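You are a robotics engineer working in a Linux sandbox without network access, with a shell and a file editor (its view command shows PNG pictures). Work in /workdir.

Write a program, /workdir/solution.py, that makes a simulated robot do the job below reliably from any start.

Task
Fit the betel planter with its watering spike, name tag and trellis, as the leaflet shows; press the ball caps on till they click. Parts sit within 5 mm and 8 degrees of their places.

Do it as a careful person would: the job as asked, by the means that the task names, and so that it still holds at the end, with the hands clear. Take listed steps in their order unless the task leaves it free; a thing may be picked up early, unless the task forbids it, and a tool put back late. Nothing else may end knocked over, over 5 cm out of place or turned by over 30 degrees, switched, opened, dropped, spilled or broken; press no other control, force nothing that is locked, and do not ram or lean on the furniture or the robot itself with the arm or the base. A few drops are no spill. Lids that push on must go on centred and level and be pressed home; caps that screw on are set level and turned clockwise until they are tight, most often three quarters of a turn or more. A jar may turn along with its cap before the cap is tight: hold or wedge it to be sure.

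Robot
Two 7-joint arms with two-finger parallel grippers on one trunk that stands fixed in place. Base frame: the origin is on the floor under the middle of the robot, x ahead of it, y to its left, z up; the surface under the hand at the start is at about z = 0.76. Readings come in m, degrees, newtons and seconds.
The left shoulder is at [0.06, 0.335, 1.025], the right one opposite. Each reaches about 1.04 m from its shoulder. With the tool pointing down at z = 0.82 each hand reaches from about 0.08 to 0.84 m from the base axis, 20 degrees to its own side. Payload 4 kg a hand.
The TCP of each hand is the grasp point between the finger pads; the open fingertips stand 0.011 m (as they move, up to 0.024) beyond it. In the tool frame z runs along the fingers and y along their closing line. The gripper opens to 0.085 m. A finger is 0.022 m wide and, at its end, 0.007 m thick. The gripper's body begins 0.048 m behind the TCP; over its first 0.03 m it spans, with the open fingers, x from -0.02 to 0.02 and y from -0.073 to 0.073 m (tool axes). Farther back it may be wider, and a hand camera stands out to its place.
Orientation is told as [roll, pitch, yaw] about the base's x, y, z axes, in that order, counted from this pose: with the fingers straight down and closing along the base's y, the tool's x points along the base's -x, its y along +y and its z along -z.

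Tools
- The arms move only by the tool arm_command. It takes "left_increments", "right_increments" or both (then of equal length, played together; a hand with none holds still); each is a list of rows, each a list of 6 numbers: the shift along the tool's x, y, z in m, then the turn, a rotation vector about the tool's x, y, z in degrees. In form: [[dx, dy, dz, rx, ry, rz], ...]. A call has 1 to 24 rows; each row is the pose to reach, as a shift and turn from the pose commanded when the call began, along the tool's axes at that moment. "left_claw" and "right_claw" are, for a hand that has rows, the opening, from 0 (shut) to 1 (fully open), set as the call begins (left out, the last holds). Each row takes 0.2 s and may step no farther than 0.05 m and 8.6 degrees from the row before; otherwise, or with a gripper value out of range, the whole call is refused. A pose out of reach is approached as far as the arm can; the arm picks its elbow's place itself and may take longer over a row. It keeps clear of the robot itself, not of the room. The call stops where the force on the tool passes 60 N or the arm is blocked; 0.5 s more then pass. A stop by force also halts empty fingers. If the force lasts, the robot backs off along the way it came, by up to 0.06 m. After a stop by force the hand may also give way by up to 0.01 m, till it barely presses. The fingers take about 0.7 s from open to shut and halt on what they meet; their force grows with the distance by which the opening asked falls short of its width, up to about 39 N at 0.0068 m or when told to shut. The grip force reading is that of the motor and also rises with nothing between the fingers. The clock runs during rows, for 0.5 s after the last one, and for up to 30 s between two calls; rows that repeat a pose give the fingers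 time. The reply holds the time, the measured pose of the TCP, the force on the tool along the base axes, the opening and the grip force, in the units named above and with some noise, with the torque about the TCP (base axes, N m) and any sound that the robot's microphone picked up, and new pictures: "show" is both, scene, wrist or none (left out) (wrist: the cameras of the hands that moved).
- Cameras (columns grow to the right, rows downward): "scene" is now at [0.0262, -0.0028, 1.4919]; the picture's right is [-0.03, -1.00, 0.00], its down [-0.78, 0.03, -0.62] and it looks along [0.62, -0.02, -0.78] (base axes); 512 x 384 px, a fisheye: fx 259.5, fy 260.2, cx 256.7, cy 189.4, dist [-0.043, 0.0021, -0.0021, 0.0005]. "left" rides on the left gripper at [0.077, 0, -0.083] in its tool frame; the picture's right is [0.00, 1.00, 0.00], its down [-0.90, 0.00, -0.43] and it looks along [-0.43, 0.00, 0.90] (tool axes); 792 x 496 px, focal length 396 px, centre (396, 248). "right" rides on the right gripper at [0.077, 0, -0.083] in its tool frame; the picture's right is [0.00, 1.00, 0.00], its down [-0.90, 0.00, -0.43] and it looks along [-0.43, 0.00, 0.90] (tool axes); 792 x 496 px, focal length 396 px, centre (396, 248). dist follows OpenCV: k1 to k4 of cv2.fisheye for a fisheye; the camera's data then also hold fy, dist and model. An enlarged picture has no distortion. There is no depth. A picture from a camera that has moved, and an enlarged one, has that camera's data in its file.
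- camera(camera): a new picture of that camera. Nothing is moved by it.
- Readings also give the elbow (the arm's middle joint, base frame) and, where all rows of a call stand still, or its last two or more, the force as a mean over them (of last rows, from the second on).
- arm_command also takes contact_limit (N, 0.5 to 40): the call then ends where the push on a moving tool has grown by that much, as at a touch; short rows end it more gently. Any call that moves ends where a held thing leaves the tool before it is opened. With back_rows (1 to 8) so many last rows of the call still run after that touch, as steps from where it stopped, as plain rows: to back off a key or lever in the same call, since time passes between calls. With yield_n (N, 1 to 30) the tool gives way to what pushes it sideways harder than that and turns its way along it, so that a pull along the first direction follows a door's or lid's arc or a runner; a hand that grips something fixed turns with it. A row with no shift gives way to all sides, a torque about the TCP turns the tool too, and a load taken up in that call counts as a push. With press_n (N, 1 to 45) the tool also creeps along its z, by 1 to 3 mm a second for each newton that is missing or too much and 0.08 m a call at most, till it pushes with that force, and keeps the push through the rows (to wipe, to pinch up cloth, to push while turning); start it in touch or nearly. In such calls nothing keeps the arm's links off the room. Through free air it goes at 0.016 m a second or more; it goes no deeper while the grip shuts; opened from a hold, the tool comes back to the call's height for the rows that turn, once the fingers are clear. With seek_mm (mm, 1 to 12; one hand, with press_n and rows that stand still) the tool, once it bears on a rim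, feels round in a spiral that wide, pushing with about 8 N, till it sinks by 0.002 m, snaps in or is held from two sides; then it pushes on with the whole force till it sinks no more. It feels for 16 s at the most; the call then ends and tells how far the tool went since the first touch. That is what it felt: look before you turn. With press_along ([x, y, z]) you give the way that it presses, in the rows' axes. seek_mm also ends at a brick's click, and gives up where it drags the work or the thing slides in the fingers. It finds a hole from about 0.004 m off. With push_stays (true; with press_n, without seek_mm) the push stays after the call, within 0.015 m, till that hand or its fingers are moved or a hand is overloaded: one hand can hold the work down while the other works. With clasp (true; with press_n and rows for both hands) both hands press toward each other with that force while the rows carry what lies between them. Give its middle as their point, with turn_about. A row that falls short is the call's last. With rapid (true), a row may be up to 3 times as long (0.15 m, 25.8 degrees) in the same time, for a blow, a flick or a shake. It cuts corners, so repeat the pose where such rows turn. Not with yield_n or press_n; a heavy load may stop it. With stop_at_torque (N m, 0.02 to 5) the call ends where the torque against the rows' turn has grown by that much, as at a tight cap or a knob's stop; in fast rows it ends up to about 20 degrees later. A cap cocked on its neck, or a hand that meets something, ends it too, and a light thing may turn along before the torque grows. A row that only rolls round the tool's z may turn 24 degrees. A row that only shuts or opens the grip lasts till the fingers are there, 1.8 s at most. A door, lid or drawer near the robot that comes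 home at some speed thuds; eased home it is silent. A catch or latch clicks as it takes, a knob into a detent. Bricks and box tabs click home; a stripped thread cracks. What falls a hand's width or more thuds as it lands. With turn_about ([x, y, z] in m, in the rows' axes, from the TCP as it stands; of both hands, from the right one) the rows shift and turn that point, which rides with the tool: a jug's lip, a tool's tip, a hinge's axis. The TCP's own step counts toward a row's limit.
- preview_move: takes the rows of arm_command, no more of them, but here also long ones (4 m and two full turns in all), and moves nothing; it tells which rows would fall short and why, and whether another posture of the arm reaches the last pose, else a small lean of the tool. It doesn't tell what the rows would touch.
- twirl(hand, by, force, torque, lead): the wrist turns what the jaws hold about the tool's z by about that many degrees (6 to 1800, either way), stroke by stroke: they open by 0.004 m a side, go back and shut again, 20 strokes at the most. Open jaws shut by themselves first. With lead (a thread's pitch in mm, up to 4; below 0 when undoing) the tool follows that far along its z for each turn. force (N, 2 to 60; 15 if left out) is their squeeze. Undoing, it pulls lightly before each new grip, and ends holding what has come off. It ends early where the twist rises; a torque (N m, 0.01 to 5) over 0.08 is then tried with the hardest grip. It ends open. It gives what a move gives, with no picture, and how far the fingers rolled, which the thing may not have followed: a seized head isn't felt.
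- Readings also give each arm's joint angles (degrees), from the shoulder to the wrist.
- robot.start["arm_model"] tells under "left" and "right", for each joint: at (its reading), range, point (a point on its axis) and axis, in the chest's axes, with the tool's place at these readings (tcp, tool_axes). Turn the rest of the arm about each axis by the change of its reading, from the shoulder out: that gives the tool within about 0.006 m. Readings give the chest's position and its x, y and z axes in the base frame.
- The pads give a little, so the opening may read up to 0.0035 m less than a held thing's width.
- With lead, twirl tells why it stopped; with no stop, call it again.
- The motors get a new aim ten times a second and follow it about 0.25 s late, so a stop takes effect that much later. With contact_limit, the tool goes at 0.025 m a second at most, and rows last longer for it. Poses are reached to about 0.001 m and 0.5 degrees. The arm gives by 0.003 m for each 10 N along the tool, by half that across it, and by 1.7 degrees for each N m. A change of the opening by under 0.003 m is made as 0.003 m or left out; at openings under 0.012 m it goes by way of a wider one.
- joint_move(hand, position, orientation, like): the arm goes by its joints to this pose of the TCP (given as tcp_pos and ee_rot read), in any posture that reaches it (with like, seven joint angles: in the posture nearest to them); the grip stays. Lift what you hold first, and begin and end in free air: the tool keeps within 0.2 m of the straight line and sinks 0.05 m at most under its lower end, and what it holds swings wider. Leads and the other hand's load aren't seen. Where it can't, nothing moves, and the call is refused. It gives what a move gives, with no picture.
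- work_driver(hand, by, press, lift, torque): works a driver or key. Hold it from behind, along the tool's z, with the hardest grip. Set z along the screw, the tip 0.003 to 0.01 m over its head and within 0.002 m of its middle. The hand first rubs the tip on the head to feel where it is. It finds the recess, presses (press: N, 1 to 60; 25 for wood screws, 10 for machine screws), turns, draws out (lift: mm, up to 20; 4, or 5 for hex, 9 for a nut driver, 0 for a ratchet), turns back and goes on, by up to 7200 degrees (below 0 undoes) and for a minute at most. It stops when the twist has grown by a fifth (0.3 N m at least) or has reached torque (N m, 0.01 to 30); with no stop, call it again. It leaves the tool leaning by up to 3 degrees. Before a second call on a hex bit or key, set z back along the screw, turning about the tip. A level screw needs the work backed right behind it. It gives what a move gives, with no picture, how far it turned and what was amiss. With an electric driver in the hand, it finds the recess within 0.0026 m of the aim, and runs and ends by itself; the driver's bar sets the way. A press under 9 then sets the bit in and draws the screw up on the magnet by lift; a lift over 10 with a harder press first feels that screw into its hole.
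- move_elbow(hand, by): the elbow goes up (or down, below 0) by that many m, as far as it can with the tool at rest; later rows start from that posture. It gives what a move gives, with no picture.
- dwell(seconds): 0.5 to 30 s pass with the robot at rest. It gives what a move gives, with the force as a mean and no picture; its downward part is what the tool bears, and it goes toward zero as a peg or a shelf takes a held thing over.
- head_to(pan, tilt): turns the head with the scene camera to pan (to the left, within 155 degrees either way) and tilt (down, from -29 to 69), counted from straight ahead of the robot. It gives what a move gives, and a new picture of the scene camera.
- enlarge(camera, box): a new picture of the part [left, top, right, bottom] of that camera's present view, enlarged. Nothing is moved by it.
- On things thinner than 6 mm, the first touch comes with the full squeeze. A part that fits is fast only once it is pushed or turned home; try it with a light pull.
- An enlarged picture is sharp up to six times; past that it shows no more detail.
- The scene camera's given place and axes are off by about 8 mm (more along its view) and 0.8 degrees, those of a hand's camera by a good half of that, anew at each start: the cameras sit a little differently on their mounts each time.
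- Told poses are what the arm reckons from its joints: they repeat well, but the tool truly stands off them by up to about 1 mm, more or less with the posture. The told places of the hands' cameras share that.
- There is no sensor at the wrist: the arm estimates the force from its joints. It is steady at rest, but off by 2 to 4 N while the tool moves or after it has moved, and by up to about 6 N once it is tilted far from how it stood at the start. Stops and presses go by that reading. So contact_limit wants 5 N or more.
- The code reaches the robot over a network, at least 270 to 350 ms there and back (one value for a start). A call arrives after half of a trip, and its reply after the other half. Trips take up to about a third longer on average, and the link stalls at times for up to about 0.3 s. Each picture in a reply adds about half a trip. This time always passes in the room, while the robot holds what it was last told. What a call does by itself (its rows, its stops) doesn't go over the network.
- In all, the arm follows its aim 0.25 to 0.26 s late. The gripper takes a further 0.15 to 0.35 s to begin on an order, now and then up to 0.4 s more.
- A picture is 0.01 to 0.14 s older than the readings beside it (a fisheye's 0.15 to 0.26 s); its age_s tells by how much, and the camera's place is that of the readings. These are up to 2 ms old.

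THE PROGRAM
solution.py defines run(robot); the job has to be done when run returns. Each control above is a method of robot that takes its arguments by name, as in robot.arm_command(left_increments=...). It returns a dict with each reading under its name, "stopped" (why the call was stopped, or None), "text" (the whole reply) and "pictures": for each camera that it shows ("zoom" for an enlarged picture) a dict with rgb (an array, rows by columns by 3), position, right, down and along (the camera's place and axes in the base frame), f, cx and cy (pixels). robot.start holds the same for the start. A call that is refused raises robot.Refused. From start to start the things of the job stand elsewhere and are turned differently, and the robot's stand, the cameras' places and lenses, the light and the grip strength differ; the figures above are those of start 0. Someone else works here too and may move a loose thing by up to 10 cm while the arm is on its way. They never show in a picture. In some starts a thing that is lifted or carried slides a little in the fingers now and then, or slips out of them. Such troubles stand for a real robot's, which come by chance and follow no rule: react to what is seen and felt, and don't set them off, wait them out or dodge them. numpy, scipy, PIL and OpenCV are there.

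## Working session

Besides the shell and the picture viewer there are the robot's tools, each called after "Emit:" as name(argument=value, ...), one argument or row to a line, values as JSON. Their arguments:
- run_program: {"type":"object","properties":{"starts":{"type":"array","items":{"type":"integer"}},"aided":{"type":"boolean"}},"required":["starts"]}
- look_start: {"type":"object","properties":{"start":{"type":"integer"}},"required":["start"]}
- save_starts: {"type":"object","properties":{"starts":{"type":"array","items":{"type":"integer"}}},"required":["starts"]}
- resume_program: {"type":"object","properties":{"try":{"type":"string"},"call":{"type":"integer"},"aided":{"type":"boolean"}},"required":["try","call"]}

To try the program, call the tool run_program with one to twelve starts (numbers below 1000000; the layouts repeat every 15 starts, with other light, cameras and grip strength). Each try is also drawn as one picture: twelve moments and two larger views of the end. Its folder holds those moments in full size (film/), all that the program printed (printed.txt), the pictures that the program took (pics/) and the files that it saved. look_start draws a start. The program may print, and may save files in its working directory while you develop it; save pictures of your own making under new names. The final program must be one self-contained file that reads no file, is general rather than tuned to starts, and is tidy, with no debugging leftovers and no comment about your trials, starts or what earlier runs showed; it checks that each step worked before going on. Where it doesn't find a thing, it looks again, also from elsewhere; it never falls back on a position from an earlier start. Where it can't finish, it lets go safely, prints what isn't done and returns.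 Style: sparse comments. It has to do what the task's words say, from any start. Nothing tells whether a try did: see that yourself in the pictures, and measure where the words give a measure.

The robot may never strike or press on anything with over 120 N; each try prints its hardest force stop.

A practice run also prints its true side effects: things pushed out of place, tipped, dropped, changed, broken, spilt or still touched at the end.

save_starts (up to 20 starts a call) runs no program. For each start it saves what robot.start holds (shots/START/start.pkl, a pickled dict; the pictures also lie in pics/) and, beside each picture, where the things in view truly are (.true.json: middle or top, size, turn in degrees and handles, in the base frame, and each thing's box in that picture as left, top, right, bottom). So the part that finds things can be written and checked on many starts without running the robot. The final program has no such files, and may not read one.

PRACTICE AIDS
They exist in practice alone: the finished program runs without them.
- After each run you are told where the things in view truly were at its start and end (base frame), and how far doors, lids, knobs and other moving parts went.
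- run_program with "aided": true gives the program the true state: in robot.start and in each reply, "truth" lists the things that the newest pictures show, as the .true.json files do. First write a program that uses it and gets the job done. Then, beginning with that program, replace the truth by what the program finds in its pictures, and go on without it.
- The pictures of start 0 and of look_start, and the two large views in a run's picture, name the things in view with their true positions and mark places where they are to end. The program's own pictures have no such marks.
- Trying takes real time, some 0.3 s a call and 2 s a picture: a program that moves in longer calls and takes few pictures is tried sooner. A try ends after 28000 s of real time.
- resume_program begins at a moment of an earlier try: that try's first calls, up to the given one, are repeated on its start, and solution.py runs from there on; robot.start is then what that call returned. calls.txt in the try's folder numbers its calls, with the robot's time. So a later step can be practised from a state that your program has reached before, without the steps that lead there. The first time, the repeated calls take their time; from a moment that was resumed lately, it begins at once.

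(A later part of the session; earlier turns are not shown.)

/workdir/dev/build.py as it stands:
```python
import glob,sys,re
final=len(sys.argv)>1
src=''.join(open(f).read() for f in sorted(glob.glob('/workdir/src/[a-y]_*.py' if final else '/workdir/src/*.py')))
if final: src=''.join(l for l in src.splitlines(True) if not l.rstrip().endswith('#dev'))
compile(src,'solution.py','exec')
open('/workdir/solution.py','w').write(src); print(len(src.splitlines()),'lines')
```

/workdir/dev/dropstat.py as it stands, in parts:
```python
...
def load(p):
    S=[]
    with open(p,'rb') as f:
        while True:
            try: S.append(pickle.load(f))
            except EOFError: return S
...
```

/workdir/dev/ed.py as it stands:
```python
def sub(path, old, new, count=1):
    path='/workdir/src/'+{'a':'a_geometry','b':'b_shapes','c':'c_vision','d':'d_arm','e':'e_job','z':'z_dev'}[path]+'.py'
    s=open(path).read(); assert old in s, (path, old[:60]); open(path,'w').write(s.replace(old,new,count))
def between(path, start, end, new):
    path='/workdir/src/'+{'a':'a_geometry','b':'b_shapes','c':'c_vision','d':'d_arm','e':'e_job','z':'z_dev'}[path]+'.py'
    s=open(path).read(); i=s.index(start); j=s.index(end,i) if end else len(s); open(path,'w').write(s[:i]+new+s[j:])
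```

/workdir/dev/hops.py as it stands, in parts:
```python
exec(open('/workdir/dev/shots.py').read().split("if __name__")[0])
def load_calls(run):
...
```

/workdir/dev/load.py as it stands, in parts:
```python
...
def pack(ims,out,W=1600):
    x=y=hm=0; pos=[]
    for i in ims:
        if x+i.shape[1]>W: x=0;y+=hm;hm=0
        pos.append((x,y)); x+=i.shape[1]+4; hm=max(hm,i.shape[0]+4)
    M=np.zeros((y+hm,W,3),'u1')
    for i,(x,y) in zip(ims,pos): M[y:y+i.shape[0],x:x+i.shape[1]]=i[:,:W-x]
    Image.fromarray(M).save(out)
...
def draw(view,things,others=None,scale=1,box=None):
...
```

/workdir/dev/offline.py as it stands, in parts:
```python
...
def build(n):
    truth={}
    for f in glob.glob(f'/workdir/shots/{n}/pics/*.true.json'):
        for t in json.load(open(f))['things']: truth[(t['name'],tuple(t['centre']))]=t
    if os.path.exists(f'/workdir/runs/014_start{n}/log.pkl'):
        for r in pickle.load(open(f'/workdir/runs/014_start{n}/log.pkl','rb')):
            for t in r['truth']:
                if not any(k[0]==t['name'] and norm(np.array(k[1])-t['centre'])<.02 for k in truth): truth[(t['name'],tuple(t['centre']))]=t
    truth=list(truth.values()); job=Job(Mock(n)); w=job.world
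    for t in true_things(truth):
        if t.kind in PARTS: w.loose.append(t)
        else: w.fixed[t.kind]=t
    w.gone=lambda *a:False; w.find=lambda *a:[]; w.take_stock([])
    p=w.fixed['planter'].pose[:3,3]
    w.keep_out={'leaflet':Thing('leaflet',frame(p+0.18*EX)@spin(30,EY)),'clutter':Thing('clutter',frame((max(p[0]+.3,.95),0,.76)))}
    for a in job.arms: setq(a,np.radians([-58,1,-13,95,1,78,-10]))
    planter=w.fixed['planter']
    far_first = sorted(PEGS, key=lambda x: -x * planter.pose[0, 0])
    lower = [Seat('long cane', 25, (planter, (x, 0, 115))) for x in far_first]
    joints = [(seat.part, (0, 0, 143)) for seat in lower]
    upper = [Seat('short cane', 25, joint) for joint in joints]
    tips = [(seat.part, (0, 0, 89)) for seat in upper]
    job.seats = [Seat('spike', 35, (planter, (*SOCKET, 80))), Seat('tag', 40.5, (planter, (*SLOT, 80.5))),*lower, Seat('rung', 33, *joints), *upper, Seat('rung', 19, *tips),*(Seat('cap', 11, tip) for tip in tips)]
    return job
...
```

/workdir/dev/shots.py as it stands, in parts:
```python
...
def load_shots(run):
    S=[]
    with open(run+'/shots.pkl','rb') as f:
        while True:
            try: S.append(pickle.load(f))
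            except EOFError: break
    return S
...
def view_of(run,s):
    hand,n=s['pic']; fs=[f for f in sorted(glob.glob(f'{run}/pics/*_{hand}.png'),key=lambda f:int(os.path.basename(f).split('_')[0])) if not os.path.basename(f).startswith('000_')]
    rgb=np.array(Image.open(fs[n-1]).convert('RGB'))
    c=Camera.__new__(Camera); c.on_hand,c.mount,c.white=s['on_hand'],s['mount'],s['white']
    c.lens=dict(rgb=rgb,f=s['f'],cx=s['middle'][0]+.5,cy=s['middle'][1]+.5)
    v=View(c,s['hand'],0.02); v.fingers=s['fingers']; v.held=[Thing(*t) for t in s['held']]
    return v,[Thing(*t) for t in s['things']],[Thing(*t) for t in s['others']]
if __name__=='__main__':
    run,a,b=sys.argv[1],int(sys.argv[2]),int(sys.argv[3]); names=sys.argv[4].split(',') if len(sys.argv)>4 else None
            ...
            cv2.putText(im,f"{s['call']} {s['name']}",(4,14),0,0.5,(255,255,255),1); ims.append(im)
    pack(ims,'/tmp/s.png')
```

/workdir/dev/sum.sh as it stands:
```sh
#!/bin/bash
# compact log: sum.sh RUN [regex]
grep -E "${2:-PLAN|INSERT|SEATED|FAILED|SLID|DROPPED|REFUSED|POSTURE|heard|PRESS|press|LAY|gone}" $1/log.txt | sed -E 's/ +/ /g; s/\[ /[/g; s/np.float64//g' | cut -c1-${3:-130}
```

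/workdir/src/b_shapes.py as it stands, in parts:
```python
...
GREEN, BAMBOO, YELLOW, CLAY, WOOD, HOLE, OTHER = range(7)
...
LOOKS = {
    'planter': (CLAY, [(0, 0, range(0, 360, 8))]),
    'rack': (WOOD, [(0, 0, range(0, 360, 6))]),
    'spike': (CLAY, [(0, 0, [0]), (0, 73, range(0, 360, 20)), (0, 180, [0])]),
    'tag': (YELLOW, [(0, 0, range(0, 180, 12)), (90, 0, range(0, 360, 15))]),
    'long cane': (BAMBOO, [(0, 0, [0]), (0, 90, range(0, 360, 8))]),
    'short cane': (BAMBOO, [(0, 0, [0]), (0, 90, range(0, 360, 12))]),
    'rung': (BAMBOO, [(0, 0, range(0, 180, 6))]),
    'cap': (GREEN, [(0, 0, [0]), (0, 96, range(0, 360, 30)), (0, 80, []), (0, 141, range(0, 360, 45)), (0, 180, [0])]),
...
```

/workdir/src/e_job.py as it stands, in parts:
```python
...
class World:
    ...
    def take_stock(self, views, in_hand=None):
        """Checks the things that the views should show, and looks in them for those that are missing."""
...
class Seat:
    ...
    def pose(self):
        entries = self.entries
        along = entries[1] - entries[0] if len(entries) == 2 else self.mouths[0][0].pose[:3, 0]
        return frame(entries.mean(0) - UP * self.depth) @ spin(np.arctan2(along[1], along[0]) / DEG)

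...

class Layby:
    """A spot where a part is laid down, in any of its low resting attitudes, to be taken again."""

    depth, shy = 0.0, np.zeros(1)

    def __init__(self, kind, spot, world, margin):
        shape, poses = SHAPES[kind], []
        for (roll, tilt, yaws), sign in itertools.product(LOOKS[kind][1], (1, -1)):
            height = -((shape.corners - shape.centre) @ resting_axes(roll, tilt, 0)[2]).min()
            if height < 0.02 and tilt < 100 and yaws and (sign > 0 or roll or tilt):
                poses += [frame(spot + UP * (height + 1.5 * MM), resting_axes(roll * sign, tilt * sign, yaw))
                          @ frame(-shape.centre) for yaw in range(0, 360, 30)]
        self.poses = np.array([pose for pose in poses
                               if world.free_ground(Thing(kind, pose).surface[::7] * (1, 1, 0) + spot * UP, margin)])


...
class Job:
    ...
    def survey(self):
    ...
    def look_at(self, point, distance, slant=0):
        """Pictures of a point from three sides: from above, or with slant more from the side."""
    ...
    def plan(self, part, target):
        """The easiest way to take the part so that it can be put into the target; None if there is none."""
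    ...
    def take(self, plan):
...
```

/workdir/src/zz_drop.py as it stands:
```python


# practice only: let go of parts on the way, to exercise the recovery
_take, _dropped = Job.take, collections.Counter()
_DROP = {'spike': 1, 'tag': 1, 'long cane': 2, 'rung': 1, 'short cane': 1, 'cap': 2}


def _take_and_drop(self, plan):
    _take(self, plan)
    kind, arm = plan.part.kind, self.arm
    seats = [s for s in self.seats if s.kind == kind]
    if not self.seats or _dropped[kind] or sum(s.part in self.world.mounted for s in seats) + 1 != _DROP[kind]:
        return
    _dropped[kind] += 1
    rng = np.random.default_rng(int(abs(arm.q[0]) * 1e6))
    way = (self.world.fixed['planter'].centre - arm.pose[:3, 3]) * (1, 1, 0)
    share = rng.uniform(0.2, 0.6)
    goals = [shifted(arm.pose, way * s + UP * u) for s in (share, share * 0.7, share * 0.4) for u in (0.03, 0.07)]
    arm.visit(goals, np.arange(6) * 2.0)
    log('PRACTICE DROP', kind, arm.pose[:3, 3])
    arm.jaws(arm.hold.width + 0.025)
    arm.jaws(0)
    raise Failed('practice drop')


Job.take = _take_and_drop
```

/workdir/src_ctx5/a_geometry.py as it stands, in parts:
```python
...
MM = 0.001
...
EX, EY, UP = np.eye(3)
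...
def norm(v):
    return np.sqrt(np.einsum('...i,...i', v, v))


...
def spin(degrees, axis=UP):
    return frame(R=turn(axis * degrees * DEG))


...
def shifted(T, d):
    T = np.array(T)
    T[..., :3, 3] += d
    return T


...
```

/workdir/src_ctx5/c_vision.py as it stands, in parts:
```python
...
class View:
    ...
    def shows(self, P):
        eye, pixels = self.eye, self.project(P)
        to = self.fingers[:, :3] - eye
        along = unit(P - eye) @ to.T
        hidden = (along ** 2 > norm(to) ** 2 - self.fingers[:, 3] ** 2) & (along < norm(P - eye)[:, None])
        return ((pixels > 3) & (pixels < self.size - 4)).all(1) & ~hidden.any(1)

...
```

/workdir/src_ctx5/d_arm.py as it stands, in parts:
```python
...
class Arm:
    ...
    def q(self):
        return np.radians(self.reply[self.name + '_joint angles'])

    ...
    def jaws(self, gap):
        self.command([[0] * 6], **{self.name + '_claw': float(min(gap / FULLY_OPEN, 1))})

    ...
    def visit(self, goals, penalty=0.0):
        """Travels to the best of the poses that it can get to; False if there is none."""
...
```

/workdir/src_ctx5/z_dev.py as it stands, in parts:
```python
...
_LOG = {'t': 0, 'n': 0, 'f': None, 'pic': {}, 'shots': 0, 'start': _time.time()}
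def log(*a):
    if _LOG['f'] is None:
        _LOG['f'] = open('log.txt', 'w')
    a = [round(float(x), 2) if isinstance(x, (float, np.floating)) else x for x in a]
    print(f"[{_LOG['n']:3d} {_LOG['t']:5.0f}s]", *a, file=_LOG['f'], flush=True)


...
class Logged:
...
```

Emit:
run_program(
  starts=[45,46,50,54,55,57],
  aided=true,
)

```text
start 45: the program ran to its end; ended at 2006 s after 772 calls; force stops 0; side effects: none; picture: runs/025_start45/film.png
truly, at the start (base frame, m): betel planter middle [0.612, -0.053, 0.854], turned -61.0 degrees; long cane middle [0.615, 0.346, 0.839], turned -91.0 degrees; rung middle [0.525, -0.373, 0.782], turned -86.0 degrees; short cane middle [0.525, 0.348, 0.812], turned -91.0 degrees; long cane middle [0.613, 0.261, 0.839], turned -91.0 degrees; rung middle [0.585, -0.369, 0.782], turned -86.0 degrees; short cane middle [0.523, 0.263, 0.812], turned -91.0 degrees; watering spike middle [0.45, -0.431, 0.794], turned 64.0 degrees; name tag middle [0.664, -0.423, 0.807], turned -86.0 degrees; ball cap middle [0.567, 0.162, 0.78], turned 145.0 degrees; ball cap middle [0.479, 0.41, 0.78], turned -30.0 degrees; rung board middle [0.595, -0.368, 0.782], turned -86.0 degrees; cane board middle [0.553, 0.263, 0.775], turned -91.0 degrees; leaflet middle [0.881, -0.053, 0.893], turned -85.0 degrees
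truly, at the end (base frame, m): betel planter middle [0.612, -0.053, 0.854], turned -61.0 degrees; long cane middle [0.576, 0.012, 0.921], turned -98.0 degrees; rung middle [0.525, -0.373, 0.782], turned -86.0 degrees; short cane middle [0.649, -0.119, 1.012], turned -77.0 degrees; long cane middle [0.649, -0.119, 0.921], turned -152.0 degrees; rung middle [0.613, -0.054, 0.964], turned -61.0 degrees; short cane middle [0.553, 0.039, 0.768], turned 116.0 degrees; watering spike middle [0.569, -0.037, 0.839], turned 13.0 degrees; name tag middle [0.599, -0.099, 0.839], turned -61.0 degrees; ball cap middle [0.572, 0.171, 0.78], turned 65.0 degrees; ball cap middle [0.665, 0.057, 0.771], turned -119.0 degrees
Not finished: the short cane cannot be reached. Not fitted: short cane, rung, cap, cap.

start 46: the program ran to its end; ended at 1190 s after 411 calls; force stops 0; side effects: none; picture: runs/025_start46/film.png
truly, at the start (base frame, m): betel planter middle [0.651, 0.049, 0.854], turned 134.0 degrees; long cane middle [0.63, 0.435, 0.839], turned -90.0 degrees; rung middle [0.487, -0.271, 0.782], turned -88.0 degrees; short cane middle [0.54, 0.435, 0.812], turned -90.0 degrees; long cane middle [0.63, 0.35, 0.839], turned -90.0 degrees; rung middle [0.547, -0.268, 0.782], turned -88.0 degrees; short cane middle [0.54, 0.35, 0.812], turned -90.0 degrees; watering spike middle [0.685, -0.31, 0.794], turned 21.0 degrees; name tag middle [0.625, -0.325, 0.807], turned -88.0 degrees; ball cap middle [0.703, 0.298, 0.775], turned -10.0 degrees; ball cap middle [0.633, 0.498, 0.78], turned -157.0 degrees; cane board middle [0.57, 0.35, 0.775], turned -90.0 degrees; rung board middle [0.557, -0.268, 0.782], turned -88.0 degrees
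truly, at the end (base frame, m): betel planter middle [0.651, 0.049, 0.854], turned 134.0 degrees; long cane middle [0.598, 0.103, 0.922], turned -121.0 degrees; rung middle [0.488, -0.271, 0.782], turned -88.0 degrees; short cane middle [0.54, 0.435, 0.812], turned -90.0 degrees; long cane middle [0.703, -0.005, 0.921], turned -151.0 degrees; rung middle [0.596, -0.186, 0.779], turned -76.0 degrees; short cane middle [0.54, 0.35, 0.812], turned -90.0 degrees
Not finished: the rung cannot be reached. Not fitted: rung, short cane, short cane, rung, cap, cap.

start 50: the program ran to its end; ended at 1076 s after 348 calls; force stops 0; side effects: none; picture: runs/025_start50/film.png
truly, at the start (base frame, m): betel planter middle [0.707, 0.107, 0.854], turned 34.0 degrees; long cane middle [0.662, 0.517, 0.839], turned -89.0 degrees; rung middle [0.548, -0.192, 0.782], turned -87.0 degrees; short cane middle [0.572, 0.515, 0.812], turned -89.0 degrees; long cane middle [0.664, 0.432, 0.839], turned -89.0 degrees; rung middle [0.608, -0.189, 0.782], turned -87.0 degrees; short cane middle [0.574, 0.43, 0.812], turned -89.0 degrees; watering spike middle [0.687, -0.092, 0.802], turned -156.0 degrees; name tag middle [0.686, -0.246, 0.807], turned -87.0 degrees; ball cap middle [0.609, 0.341, 0.78], turned -161.0 degrees; ball cap middle [0.621, 0.291, 0.78], turned -103.0 degrees; rung board middle [0.618, -0.189, 0.782], turned -87.0 degrees; cane board middle [0.604, 0.431, 0.775], turned -89.0 degrees
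truly, at the end (base frame, m): betel planter middle [0.707, 0.107, 0.854], turned 34.0 degrees; long cane middle [0.662, 0.517, 0.839], turned -89.0 degrees; rung middle [0.548, -0.192, 0.782], turned -87.0 degrees; short cane middle [0.572, 0.515, 0.812], turned -89.0 degrees; long cane middle [0.664, 0.432, 0.839], turned -89.0 degrees; rung middle [0.608, -0.189, 0.782], turned -87.0 degrees; short cane middle [0.574, 0.43, 0.812], turned -89.0 degrees; watering spike middle [0.665, -0.007, 0.774], turned 119.0 degrees; name tag middle [0.686, -0.246, 0.807], turned -87.0 degrees; ball cap middle [0.609, 0.341, 0.78], turned -161.0 degrees; ball cap middle [0.621, 0.291, 0.78], turned -103.0 degrees
Not finished: the spike cannot be reached. Not fitted: spike, tag, long cane, long cane, rung, short cane, short cane, rung, cap, cap.

start 54: the program ran to its end; ended at 701 s after 160 calls; force stops 0; side effects: none; picture: runs/025_start54/film.png
truly, at the start (base frame, m): betel planter middle [0.706, 0.054, 0.854], turned 0.0 degrees; long cane middle [0.676, 0.382, 0.839], turned -89.0 degrees; rung middle [0.56, -0.26, 0.782], turned -78.0 degrees; short cane middle [0.586, 0.381, 0.812], turned -89.0 degrees; long cane middle [0.677, 0.297, 0.839], turned -89.0 degrees; rung middle [0.618, -0.247, 0.782], turned -78.0 degrees; short cane middle [0.587, 0.296, 0.812], turned -89.0 degrees; watering spike middle [0.689, -0.371, 0.802], turned 7.0 degrees; name tag middle [0.704, -0.29, 0.807], turned -78.0 degrees; ball cap middle [0.755, 0.492, 0.771], turned 120.0 degrees; rung board middle [0.628, -0.245, 0.782], turned -78.0 degrees
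truly, at the end (base frame, m): betel planter middle [0.706, 0.054, 0.854], turned 0.0 degrees; long cane middle [0.676, 0.382, 0.839], turned -89.0 degrees; rung middle [0.558, -0.26, 0.782], turned -75.0 degrees; short cane middle [0.586, 0.381, 0.812], turned -89.0 degrees; long cane middle [0.677, 0.297, 0.839], turned -89.0 degrees; rung middle [0.595, -0.249, 0.782], turned -65.0 degrees; short cane middle [0.587, 0.296, 0.812], turned -89.0 degrees; watering spike middle [0.613, -0.227, 0.785], turned -136.0 degrees; name tag middle [0.704, -0.29, 0.807], turned -78.0 degrees; ball cap middle [0.72, 0.347, 0.78], turned -59.0 degrees
Not finished: the spike cannot be reached. Not fitted: spike, tag, long cane, long cane, rung, short cane, short cane, rung, cap, cap.

start 55: the program ran to its end; ended at 962 s after 408 calls; force stops 0; side effects: none; picture: runs/025_start55/film.png
truly, at the start (base frame, m): betel planter middle [0.653, 0.004, 0.854], turned 39.0 degrees; long cane middle [0.618, 0.43, 0.839], turned -89.0 degrees; rung middle [0.521, -0.349, 0.782], turned -93.0 degrees; short cane middle [0.528, 0.429, 0.812], turned -89.0 degrees; long cane middle [0.619, 0.345, 0.839], turned -89.0 degrees; rung middle [0.581, -0.351, 0.782], turned -93.0 degrees; short cane middle [0.529, 0.344, 0.812], turned -89.0 degrees; watering spike middle [0.689, -0.415, 0.802], turned -93.0 degrees; name tag middle [0.653, -0.415, 0.807], turned -93.0 degrees; ball cap middle [0.484, 0.446, 0.78], turned -97.0 degrees; ball cap middle [0.567, 0.215, 0.78], turned 108.0 degrees; cane board middle [0.559, 0.344, 0.775], turned -89.0 degrees; rung board middle [0.591, -0.352, 0.782], turned -93.0 degrees
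truly, at the end (base frame, m): betel planter middle [0.653, 0.004, 0.854], turned 39.0 degrees; long cane middle [0.618, 0.43, 0.839], turned -89.0 degrees; rung middle [0.521, -0.349, 0.782], turned -93.0 degrees; short cane middle [0.528, 0.429, 0.812], turned -89.0 degrees; long cane middle [0.619, 0.345, 0.839], turned -89.0 degrees; rung middle [0.581, -0.352, 0.782], turned -93.0 degrees; short cane middle [0.529, 0.344, 0.812], turned -89.0 degrees; watering spike middle [0.644, -0.043, 0.839], turned -87.0 degrees; name tag middle [0.655, -0.186, 0.78], turned -91.0 degrees; ball cap middle [0.484, 0.446, 0.78], turned -97.0 degrees; ball cap middle [0.567, 0.215, 0.78], turned 108.0 degrees
Not finished: the tag is not where it was. Not fitted: tag, long cane, long cane, rung, short cane, short cane, rung, cap, cap.

start 57: the program ran to its end; ended at 869 s after 240 calls; force stops 0; side effects: none; picture: runs/025_start57/film.png
truly, at the start (base frame, m): betel planter middle [0.659, 0.08, 0.854], turned 18.0 degrees; long cane middle [0.628, 0.455, 0.839], turned -94.0 degrees; rung middle [0.485, -0.215, 0.782], turned -91.0 degrees; short cane middle [0.538, 0.461, 0.812], turned -94.0 degrees; long cane middle [0.622, 0.37, 0.839], turned -94.0 degrees; rung middle [0.545, -0.216, 0.782], turned -91.0 degrees; short cane middle [0.533, 0.376, 0.812], turned -94.0 degrees; watering spike middle [0.697, -0.295, 0.774], turned -69.0 degrees; name tag middle [0.619, -0.277, 0.807], turned -91.0 degrees; ball cap middle [0.577, 0.35, 0.78], turned -13.0 degrees; ball cap middle [0.658, 0.3, 0.78], turned -9.0 degrees; cane board middle [0.562, 0.374, 0.775], turned -94.0 degrees; rung board middle [0.555, -0.216, 0.782], turned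 -91.0 degrees
truly, at the end (base frame, m): betel planter middle [0.659, 0.08, 0.854], turned 18.0 degrees; long cane middle [0.628, 0.455, 0.839], turned -94.0 degrees; rung middle [0.485, -0.215, 0.782], turned -91.0 degrees; short cane middle [0.538, 0.461, 0.812], turned -94.0 degrees; long cane middle [0.622, 0.37, 0.839], turned -94.0 degrees; rung middle [0.545, -0.216, 0.782], turned -91.0 degrees; short cane middle [0.533, 0.376, 0.812], turned -94.0 degrees; watering spike middle [0.633, 0.04, 0.839], turned 20.0 degrees; name tag middle [0.61, -0.09, 0.77], turned 91.0 degrees; ball cap middle [0.578, 0.352, 0.779], turned 43.0 degrees; ball cap middle [0.658, 0.302, 0.779], turned 47.0 degrees
Not finished: the tag cannot be reached. Not fitted: tag, long cane, long cane, rung, short cane, short cane, rung, cap, cap.
```

```bash
cd /workdir; for s in 45 46 50 54 55 57; do echo "== $s"; dev/sum.sh runs/025_start$s 'PRACTICE|FAILED|LAY|PLAN|\] gap|find (tag|spike|cap|long|short|rung)|SEATED' 110 | awk '!/find/ || NR>7' | grep -v 'practice drop' | uniq -f 2 | head -46; done
```

```text
== 45
[38 88s] PLAN spike 0.91 right tilt 10.0 at [-2. 0. 67.] tool [0.12 0.12 -0.98]
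[48 126s] gap 36.0 36.0
[50 130s] PRACTICE DROP spike [0.49 -0.33 0.91]
[63 158s] find spike 0.85 [448.5 -326.2 773.6] t73
[63 158s] PLAN spike 3.57 right tilt 70.0 at [-14. 0. 61.] tool [0.04 -0.26 -0.96]
[73 187s] gap 36.0 36.0
[87 208s] SEATED spike 0.94 0.11 1.08
[87 208s] PLAN tag 1.66 right tilt 10.0 at [-20. 0. 86.] tool [-0.01 0.17 -0.98]
[100 231s] gap 4.0 4.0
[102 234s] PRACTICE DROP tag [0.64 -0.29 0.94]
[115 263s] find tag 0.79 [665.2 -214.1 770.1] t104
[115 263s] PLAN tag 15.77 right tilt -80.0 at [0. 26. 12.] tool [-0. -0.4 -0.92]
[126 315s] gap 0.0 12.0
[128 318s] FAILED the tag was not caught
[141 345s] SEATED tag 0.07 0.36 1.4
[151 370s] find tag 0.81 [663. -213.7 770.3] t103
[151 370s] PLAN tag 15.23 right tilt -80.0 at [0. 26. 12.] tool [-0.06 -0.39 -0.92]
[162 422s] gap 0.0 12.0
[164 425s] FAILED the tag was not caught
[176 450s] SEATED tag 0.09 2.02 1.58
[186 475s] find tag 0.79 [662.6 -213. 769.7] t102
[186 475s] PLAN tag 15.2 right tilt -80.0 at [0. 26. 12.] tool [-0.07 -0.38 -0.92]
[197 528s] gap 12.0 12.0
[198 530s] LAY DOWN [0.58 -0.18 0.79] [-1. 0. 0.]
[220 579s] SEATED tag 0.06 -1.69 0.69
[230 606s] find tag 0.91 [550.3 -180.9 763.1] t90
[230 606s] PLAN tag 14.39 right tilt 70.0 at [-0. -24. 66.] tool [0.34 -0. -0.94]
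[240 630s] gap 46.0 46.0
[264 676s] find tag 0.86 [663.8 -425.6 806.6] t0
[264 676s] PLAN tag 1.69 right tilt 10.0 at [-20. 0. 86.] tool [-0.01 0.17 -0.98]
[274 696s] gap 4.0 4.0
[311 745s] SEATED tag 0.77 1.78 1.3
[311 745s] PLAN cap 4.77 left tilt 100.0 at [-19. 0. 22.] tool [0.02 -0.11 -0.99]
[324 781s] gap 22.4 22.6
[325 783s] LAY DOWN [0.68 0.06 0.79] [0.99 0. -0.1 ]
[340 814s] find cap 0.79 [664.1 56.2 772.1] t80
[340 814s] PLAN long cane 1.11 left tilt 20.0 at [-4. 0. 111.] tool [0.3 0.17 -0.94]
[349 830s] gap 16.8 17.0
[362 850s] SEATED long cane 0.82 -0.97 0.66
[362 850s] PLAN long cane 0.63 left tilt 0.0 at [0. 0. 111.] tool [0. 0. -1.]
[373 867s] gap 16.4 17.0
[375 871s] PRACTICE DROP long cane [0.61 0.13 0.96]
[390 900s] SEATED long cane 0.04 8.13 4.13
[400 924s] find long cane 0.83 [612.7 125.7 840.2] t0
[400 924s] PLAN long cane 0.51 left tilt 0.0 at [0. 0. 111.] tool [-0. -0. -1.]
[409 940s] gap 16.8 17.0
== 46
[38 92s] PLAN spike 2.95 right tilt 10.0 at [-2. 0. 67.] tool [0.12 0.12 -0.98]
[47 129s] gap 35.7 36.0
[49 133s] PRACTICE DROP spike [0.67 -0.18 0.91]
[61 159s] find spike 0.82 [674.7 -181.8 794.6] t0
[61 159s] PLAN spike 2.97 right tilt 10.0 at [-2. 0. 67.] tool [0.09 0.15 -0.98]
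[70 179s] gap 35.4 36.0
[85 204s] SEATED spike 0.92 0.94 0.48
[85 204s] PLAN tag 5.6 left tilt 50.0 at [-13. 0. 79.] tool [0.03 -0.77 -0.64]
[102 243s] gap 4.1 4.0
[104 247s] PRACTICE DROP tag [0.64 -0.15 0.93]
[114 263s] find tag 0.88 [649.3 -152.3 769. ] t90
[114 263s] PLAN tag 14.57 right tilt -60.0 at [0. 24. 70.] tool [0.17 0.47 -0.87]
[129 315s] gap 45.9 46.0
[130 317s] LAY DOWN [0.55 -0.06 0.79] [-1. 0. 0.]
[145 351s] find tag 0.84 [579.7 -60.6 761. ] t90
[145 351s] PLAN tag 14.65 right tilt -40.0 at [0. 22. 78.] tool [0.77 -0.01 -0.64]
[156 378s] gap 45.9 46.0
[180 428s] find tag 0.75 [625.9 -325.6 807.1] t0
[180 428s] PLAN tag 5.57 left tilt 50.0 at [-13. 0. 79.] tool [0.03 -0.77 -0.64]
[194 460s] gap 4.1 4.0
[208 482s] SEATED tag 0.82 1.65 1.66
[208 482s] PLAN cap 3.94 left tilt -70.0 at [19. -0. 22.] tool [0.49 -0.05 -0.87]
[218 504s] gap 22.8 22.6
[219 506s] LAY DOWN [0.6 0.27 0.8 ] [-0.86 0.5 -0.1 ]
[235 537s] find cap 0.84 [611.4 262.9 778.9] t80
[235 537s] PLAN long cane 0.98 left tilt 20.0 at [-4. 0. 111.] tool [0.24 0.24 -0.94]
[244 553s] gap 16.3 17.0
[257 573s] SEATED long cane 0.74 1.26 0.31
[257 573s] PLAN long cane 0.59 left tilt 0.0 at [0. 0. 111.] tool [0. -0. -1.]
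[268 592s] gap 16.3 17.0
[270 596s] PRACTICE DROP long cane [0.64 0.27 0.97]
[282 622s] find long cane 0.79 [638.6 266.4 839.3] t0
[282 622s] PLAN long cane 0.49 left tilt 0.0 at [0. 0. 111.] tool [0. -0. -1.]
[291 639s] gap 16.7 17.0
[303 656s] SEATED long cane 0.76 -0.92 0.2
[303 656s] PLAN rung 4.62 left tilt 30.0 at [-5. 0. 22.] tool [0.02 -0.5 -0.87]
[314 679s] gap 22.1 22.0
[316 683s] PRACTICE DROP rung [0.57 -0.19 0.89]
[326 699s] find rung 0.84 [487.4 -270.7 781.9] t0
[326 699s] FAILED the rung cannot be reached
== 50
[36 81s] PLAN spike 1.69 right tilt 40.0 at [-7. 0. 65.] tool [0. 0.64 -0.77]
[46 118s] gap 35.6 36.0
[48 121s] PRACTICE DROP spike [0.7 0.01 0.96]
[68 162s] SEATED spike 0.11 -5.17 8.34
[78 182s] find spike 0.77 [708.6 -5.7 774.6] t73
[78 182s] PLAN spike 5.6 right tilt 70.0 at [-17. 0. 62.] tool [0.08 0.22 -0.97]
[88 204s] gap 35.6 36.0
[91 213s] FAILED the right arm was stopped: stopped (right hand): the held thing left the tool; the commanded 
[110 249s] SEATED spike 0.12 -6.01 8.93
[118 270s] find spike 0.80 [665.4 -7. 774.5] t73
[118 270s] FAILED the spike cannot be reached
[135 335s] SEATED spike 0.12 -5.22 7.79
[143 356s] FAILED the spike cannot be reached
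[160 420s] SEATED spike 0.11 -6.18 8.36
[168 440s] FAILED the spike cannot be reached
[187 506s] SEATED spike 0.11 -5.06 8.1
[195 527s] FAILED the spike cannot be reached
[212 591s] SEATED spike 0.12 -5.71 7.93
[220 612s] FAILED the spike cannot be reached
[237 676s] SEATED spike 0.12 -5.9 8.12
[245 696s] FAILED the spike cannot be reached
[262 763s] SEATED spike 0.12 -5.3 8.28
[270 784s] FAILED the spike cannot be reached
[287 848s] SEATED spike 0.12 -6.63 8.79
[295 869s] FAILED the spike cannot be reached
[312 933s] SEATED spike 0.12 -5.94 7.52
[320 954s] FAILED the spike cannot be reached
[337 1018s] SEATED spike 0.12 -6.13 8.2
[345 1039s] FAILED the spike cannot be reached
== 54
[36 81s] PLAN spike 1.12 right tilt 20.0 at [-4. 0. 66.] tool [0.09 0.33 -0.94]
[43 111s] FAILED the spike is not where it was
[53 135s] find spike 0.78 [662.7 -264.1 782.3] t73
[53 135s] PLAN spike 11.17 right tilt 70.0 at [-18. 0. 28.] tool [-0.23 -0.03 -0.97]
[61 177s] gap 16.0 15.6
[64 182s] PRACTICE DROP spike [0.67 -0.18 0.88]
[76 204s] find rung 0.82 [594.5 -248.9 782. ] t0
[76 204s] find spike 0.80 [612.5 -227.6 784.6] t86
[76 204s] FAILED the spike cannot be reached
== 55
[37 88s] PLAN spike 1.63 right tilt 0.0 at [0. 0. 71.] tool [0. 0. -1.]
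[47 127s] gap 35.6 36.0
[50 133s] PRACTICE DROP spike [0.68 -0.25 0.93]
[64 165s] find spike 0.92 [675.1 -251.7 802.3] t0
[64 165s] PLAN spike 1.23 right tilt -10.0 at [2. -0. 67.] tool [-0.04 0.17 -0.98]
[74 187s] gap 35.6 36.0
[87 206s] SEATED spike 0.93 1.03 0.42
[87 206s] PLAN tag 4.69 right tilt 20.0 at [16. 0. 93.] tool [-0.02 -0.34 -0.94]
[97 229s] gap 4.0 4.0
[99 232s] PRACTICE DROP tag [0.65 -0.26 0.95]
[111 254s] find tag 0.48 [656.5 -187.4 777.4] t78
[126 289s] find tag 0.44 [655.7 -211.3 806.5] t0
[144 329s] find tag 0.69 [655.8 -147.4 804.2] t0
[144 329s] PLAN tag 4.59 right tilt 20.0 at [16. 0. 93.] tool [0.01 0.34 -0.94]
[154 357s] FAILED the tag is not where it was
[165 383s] find tag
[180 418s] find tag 0.51 [655.8 -202.2 805.2] t0
[198 457s] find tag 0.70 [656.1 -147. 804.9] t1
[198 457s] PLAN tag 4.59 right tilt 20.0 at [16. 0. 93.] tool [0.03 0.35 -0.94]
[208 486s] FAILED the tag is not where it was
[219 512s] find tag
[234 547s] find tag 0.40 [655.7 -220.3 803.2] t0
[252 587s] find tag 0.70 [655.7 -148.3 802.7] t0
[252 587s] PLAN tag 4.59 right tilt 20.0 at [16. 0. 93.] tool [0.01 0.34 -0.94]
[262 614s] FAILED the tag lies otherwise than was thought
[262 614s] PLAN tag 4.46 right tilt 20.0 at [16. 0. 93.] tool [-0.03 0.58 -0.82]
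[269 628s] FAILED the tag lies otherwise than was thought
[269 628s] PLAN tag 4.49 right tilt 20.0 at [16. 0. 93.] tool [-0.02 0.72 -0.7 ]
[274 640s] FAILED the tag is not where it was
[285 667s] find tag
[300 703s] find tag 0.54 [655.6 -203. 803.8] t10
[318 743s] find tag 0.70 [655.9 -147.7 803.4] t2
[318 743s] PLAN tag 4.59 right tilt 20.0 at [16. 0. 93.] tool [0.03 0.36 -0.93]
[328 770s] FAILED the tag lies otherwise than was thought
[328 770s] PLAN tag 4.47 right tilt 20.0 at [16. 0. 93.] tool [-0.06 0.59 -0.81]
[335 784s] FAILED the tag lies otherwise than was thought
[335 784s] PLAN tag 4.47 right tilt 20.0 at [16. 0. 93.] tool [-0.02 0.78 -0.63]
[340 795s] FAILED the tag is not where it was
[351 822s] find tag
[366 857s] find tag 0.56 [656.1 -194.7 797.1] t0
[384 896s] find tag 0.72 [656.2 -148.3 803.1] t1
[384 896s] PLAN tag 4.59 right tilt 20.0 at [16. 0. 93.] tool [0.03 0.34 -0.94]
[394 926s] FAILED the tag lies otherwise than was thought
[394 926s] PLAN tag 4.46 right tilt 20.0 at [16. 0. 93.] tool [-0.05 0.57 -0.82]
[401 941s] FAILED the tag lies otherwise than was thought
[401 941s] PLAN tag 4.47 right tilt 20.0 at [16. 0. 93.] tool [-0.02 0.76 -0.65]
== 57
[38 89s] PLAN spike 3.27 right tilt 70.0 at [-10. 0. 60.] tool [-0.05 -0. -1. ]
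[47 129s] gap 34.8 36.0
[49 133s] PRACTICE DROP spike [0.7 -0.19 0.88]
[61 157s] find spike 0.75 [685.3 -200.1 777.4] t88
[61 157s] PLAN spike 4.73 right tilt 90.0 at [-15. 0. 56.] tool [0.03 0.02 -1. ]
[70 175s] gap 35.6 36.0
[85 202s] SEATED spike 0.9 0.09 0.84
[85 202s] PLAN tag 5.29 right tilt 20.0 at [16. 0. 93.] tool [-0.01 -0.34 -0.94]
[98 235s] gap 4.0 4.0
[100 239s] PRACTICE DROP tag [0.64 -0.13 0.95]
[112 261s] find tag 0.81 [694. -28. 762.6] t90
[112 261s] PLAN tag 16.72 left tilt -80.0 at [0. 26. 12.] tool [0.17 -0.03 -0.98]
[128 314s] gap 12.0 12.0
[129 315s] LAY DOWN [0.55 0.27 0.8 ] [-1. 0. 0.]
[146 353s] find tag 0.89 [520.3 269.9 770.3] t90
[146 353s] PLAN tag 14.96 left tilt 70.0 at [-0. -24. 66.] tool [0.34 0. -0.94]
[158 386s] gap 46.0 46.0
[167 404s] FAILED the left arm has no free way
[167 404s] LAY DOWN [0.58 -0.09 0.79] [-1. 0. 0.]
[180 442s] find tag 0.87 [610.3 -89.9 767.9] t90
[180 442s] FAILED the tag cannot be reached
```

```bash
cd /workdir && cat > dev/lastlook.py <<'EOF'
# lastlook.py kind-regex radius run... : the last pictures that show the part (by truth)
exec(open('/workdir/dev/shots.py').read().split("if __name__")[0])
import re
rad=float(sys.argv[1]); ims=[]
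for spec in sys.argv[2:]:
    run,call,xyz=spec.split(':'); run='/workdir/runs/'+run.replace('_','_start'); p=np.array(eval(xyz))*MM; n=0
    for s in load_shots(run):
        if s['name']=='look' and s['call']>=int(call) and n<2:
            v,things,others=view_of(run,s)
            if not v.shows(p[None])[0] or norm(p-v.eye)>.5: continue
            im=draw(v,others,others,box=(p,rad,262)); n+=1
            cv2.putText(im,f"{spec.split(':')[0]} {s['call']}",(4,14),0,0.5,(255,255,0),1); ims.append(im)
pack(ims,'/tmp/s.png')
EOF
python dev/lastlook.py 0.11 025_45:740:553,39,768 025_46:380:596,-186,779 025_50:320:665,-7,774 025_54:130:613,-227,785 025_55:380:655,-186,780 025_57:210:610,-90,770
```

```text
(no output)
```

View /tmp/s.png

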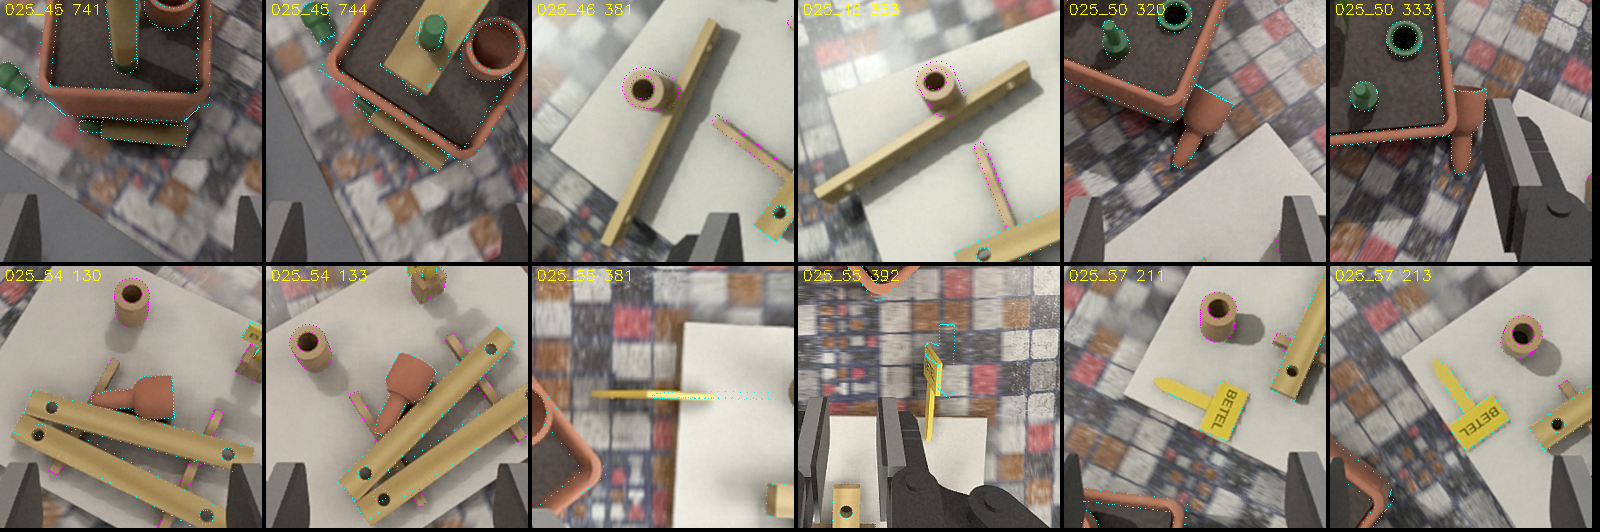

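```bash
cd /workdir && rm src/zz_drop.py
python - <<'EOF'
exec(open('dev/ed.py').read())
sub('b',"(90, 0, range(0, 360, 15))]),","(90, 0, range(0, 360, 15)), (0, 68, range(0, 360, 15)),\n                     (0, 90, range(0, 360, 15)), (0, 180, range(0, 180, 15))]),")
sub('b',"'rung': (BAMBOO, [(0, 0, range(0, 180, 6))]),","'rung': (BAMBOO, [(0, 0, range(0, 180, 6)), (90, 0, range(0, 180, 6))]),")
sub('e',"""        for (roll, tilt, yaws), sign in itertools.product(LOOKS[kind][1], (1, -1)):""","""        for (roll, tilt), sign in itertools.product([LYING[kind]], (1, -1)):""")
sub('e',"""            if height < 0.02 and tilt < 100 and yaws and (sign > 0 or roll or tilt):""","""            if sign > 0 or roll or tilt:""")
sub('e',"class Layby:","LYING = {'spike': (0, 73), 'tag': (90, 0), 'long cane': (0, 90), 'short cane': (0, 90), 'rung': (0, 0), 'cap': (0, 96)}\n\n\nclass Layby:")
EOF
cat > dev/z_collect.py <<'EOF'


# practice only: let go of every part on its way to the planter and record how it comes to lie
_NAMES = {'long cane': 'long cane', 'short cane': 'short cane', 'rung': 'rung', 'spike': 'watering spike', 'tag': 'name tag', 'cap': 'ball cap'}


class _Anywhere:
    depth, shy = 0.0, np.zeros(1)

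    def __init__(self, part):
        self.poses = shifted(part.pose, 0.07 * UP)[None]


def _last_truth(since):
    out = {}
    with open('truth.pkl', 'rb') as f:
        while True:
            try:
                n, tr = _pickle.load(f)
            except EOFError:
                return list(out.values())
            if n > since:
                out.update({(t['name'], tuple(np.round(t['centre'], 2))): t for t in tr})


def run(robot):
    robot = Logged(robot)
    job = Job(robot)
    world = job.world
    job.survey()
    with open('start.pkl', 'wb') as f:
        _pickle.dump({k: v for k, v in robot.start.items() if k != 'truth'}, f)
    rng = np.random.default_rng(int(abs(job.left.q[0]) * 1e6))
    order = ['spike', 'tag', 'long cane', 'rung', 'short cane', 'cap']
    for part in sorted(world.loose, key=lambda p: order.index(p.kind)):
        try:
            if part not in world.loose or not (plan := job.plan(part, _Anywhere(part))):
                continue
            job.take(plan)
            arm = job.arm
            way = (world.fixed['planter'].centre - arm.pose[:3, 3]) * (1, 1, 0)
            share = rng.uniform(0.15, 0.65)
            goals = [shifted(arm.pose, way * s + UP * u) @ spin(rng.uniform(-25, 25)) @ spin(rng.uniform(-8, 8), EY) @ spin(rng.uniform(-6, 6), EX)
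                     for s in (share, share * 0.7, share * 0.4) for u in (0.04, 0.08)]
            arm.visit(goals, np.arange(6) * 2.0)
            arm.jaws(arm.hold.width + 0.025)
            arm.hold, spot = None, np.r_[arm.pose[:2, 3], world.table + 0.03]
            robot.dwell(seconds=3)
            first = _LOG['n']
            views = job.look_at(spot, 0.38)
            known = [p.centre for p in world.loose if p.kind == part.kind] + [np.zeros(3)]
            new = [t for t in _last_truth(first + 1) if t['name'] == _NAMES[part.kind] and norm(np.array(known) - t['centre']).min() > 0.012]
            if new and norm((new[-1]['centre'] - spot)[:2]) > 0.1 and new[-1]['centre'][2] > 0.7:
                first = _LOG['n']
                views = job.look_at(np.array(new[-1]['centre']), 0.38)
            before = [(t.kind, t.pose) for t in world.things]
            world.take_stock(views)
            log('COLLECT', part.kind, new and new[-1]['centre'], new and new[-1]['tilt'])
            with open('drops.pkl', 'ab') as f:
                _pickle.dump(dict(kind=part.kind, truth=new, calls=(first, _LOG['n']), before=before, table=world.table, spot=spot,
                                  after=[(t.kind, t.pose) for t in world.things]), f)
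        except Failed as failure:
            log('FAILED', failure)
            job.arm.hold = None
            job.arm.jaws(0.06)
EOF
cp dev/z_collect.py src/zz_collect.py && python dev/build.py && rm src/zz_collect.py
```

```text
1718 lines
```

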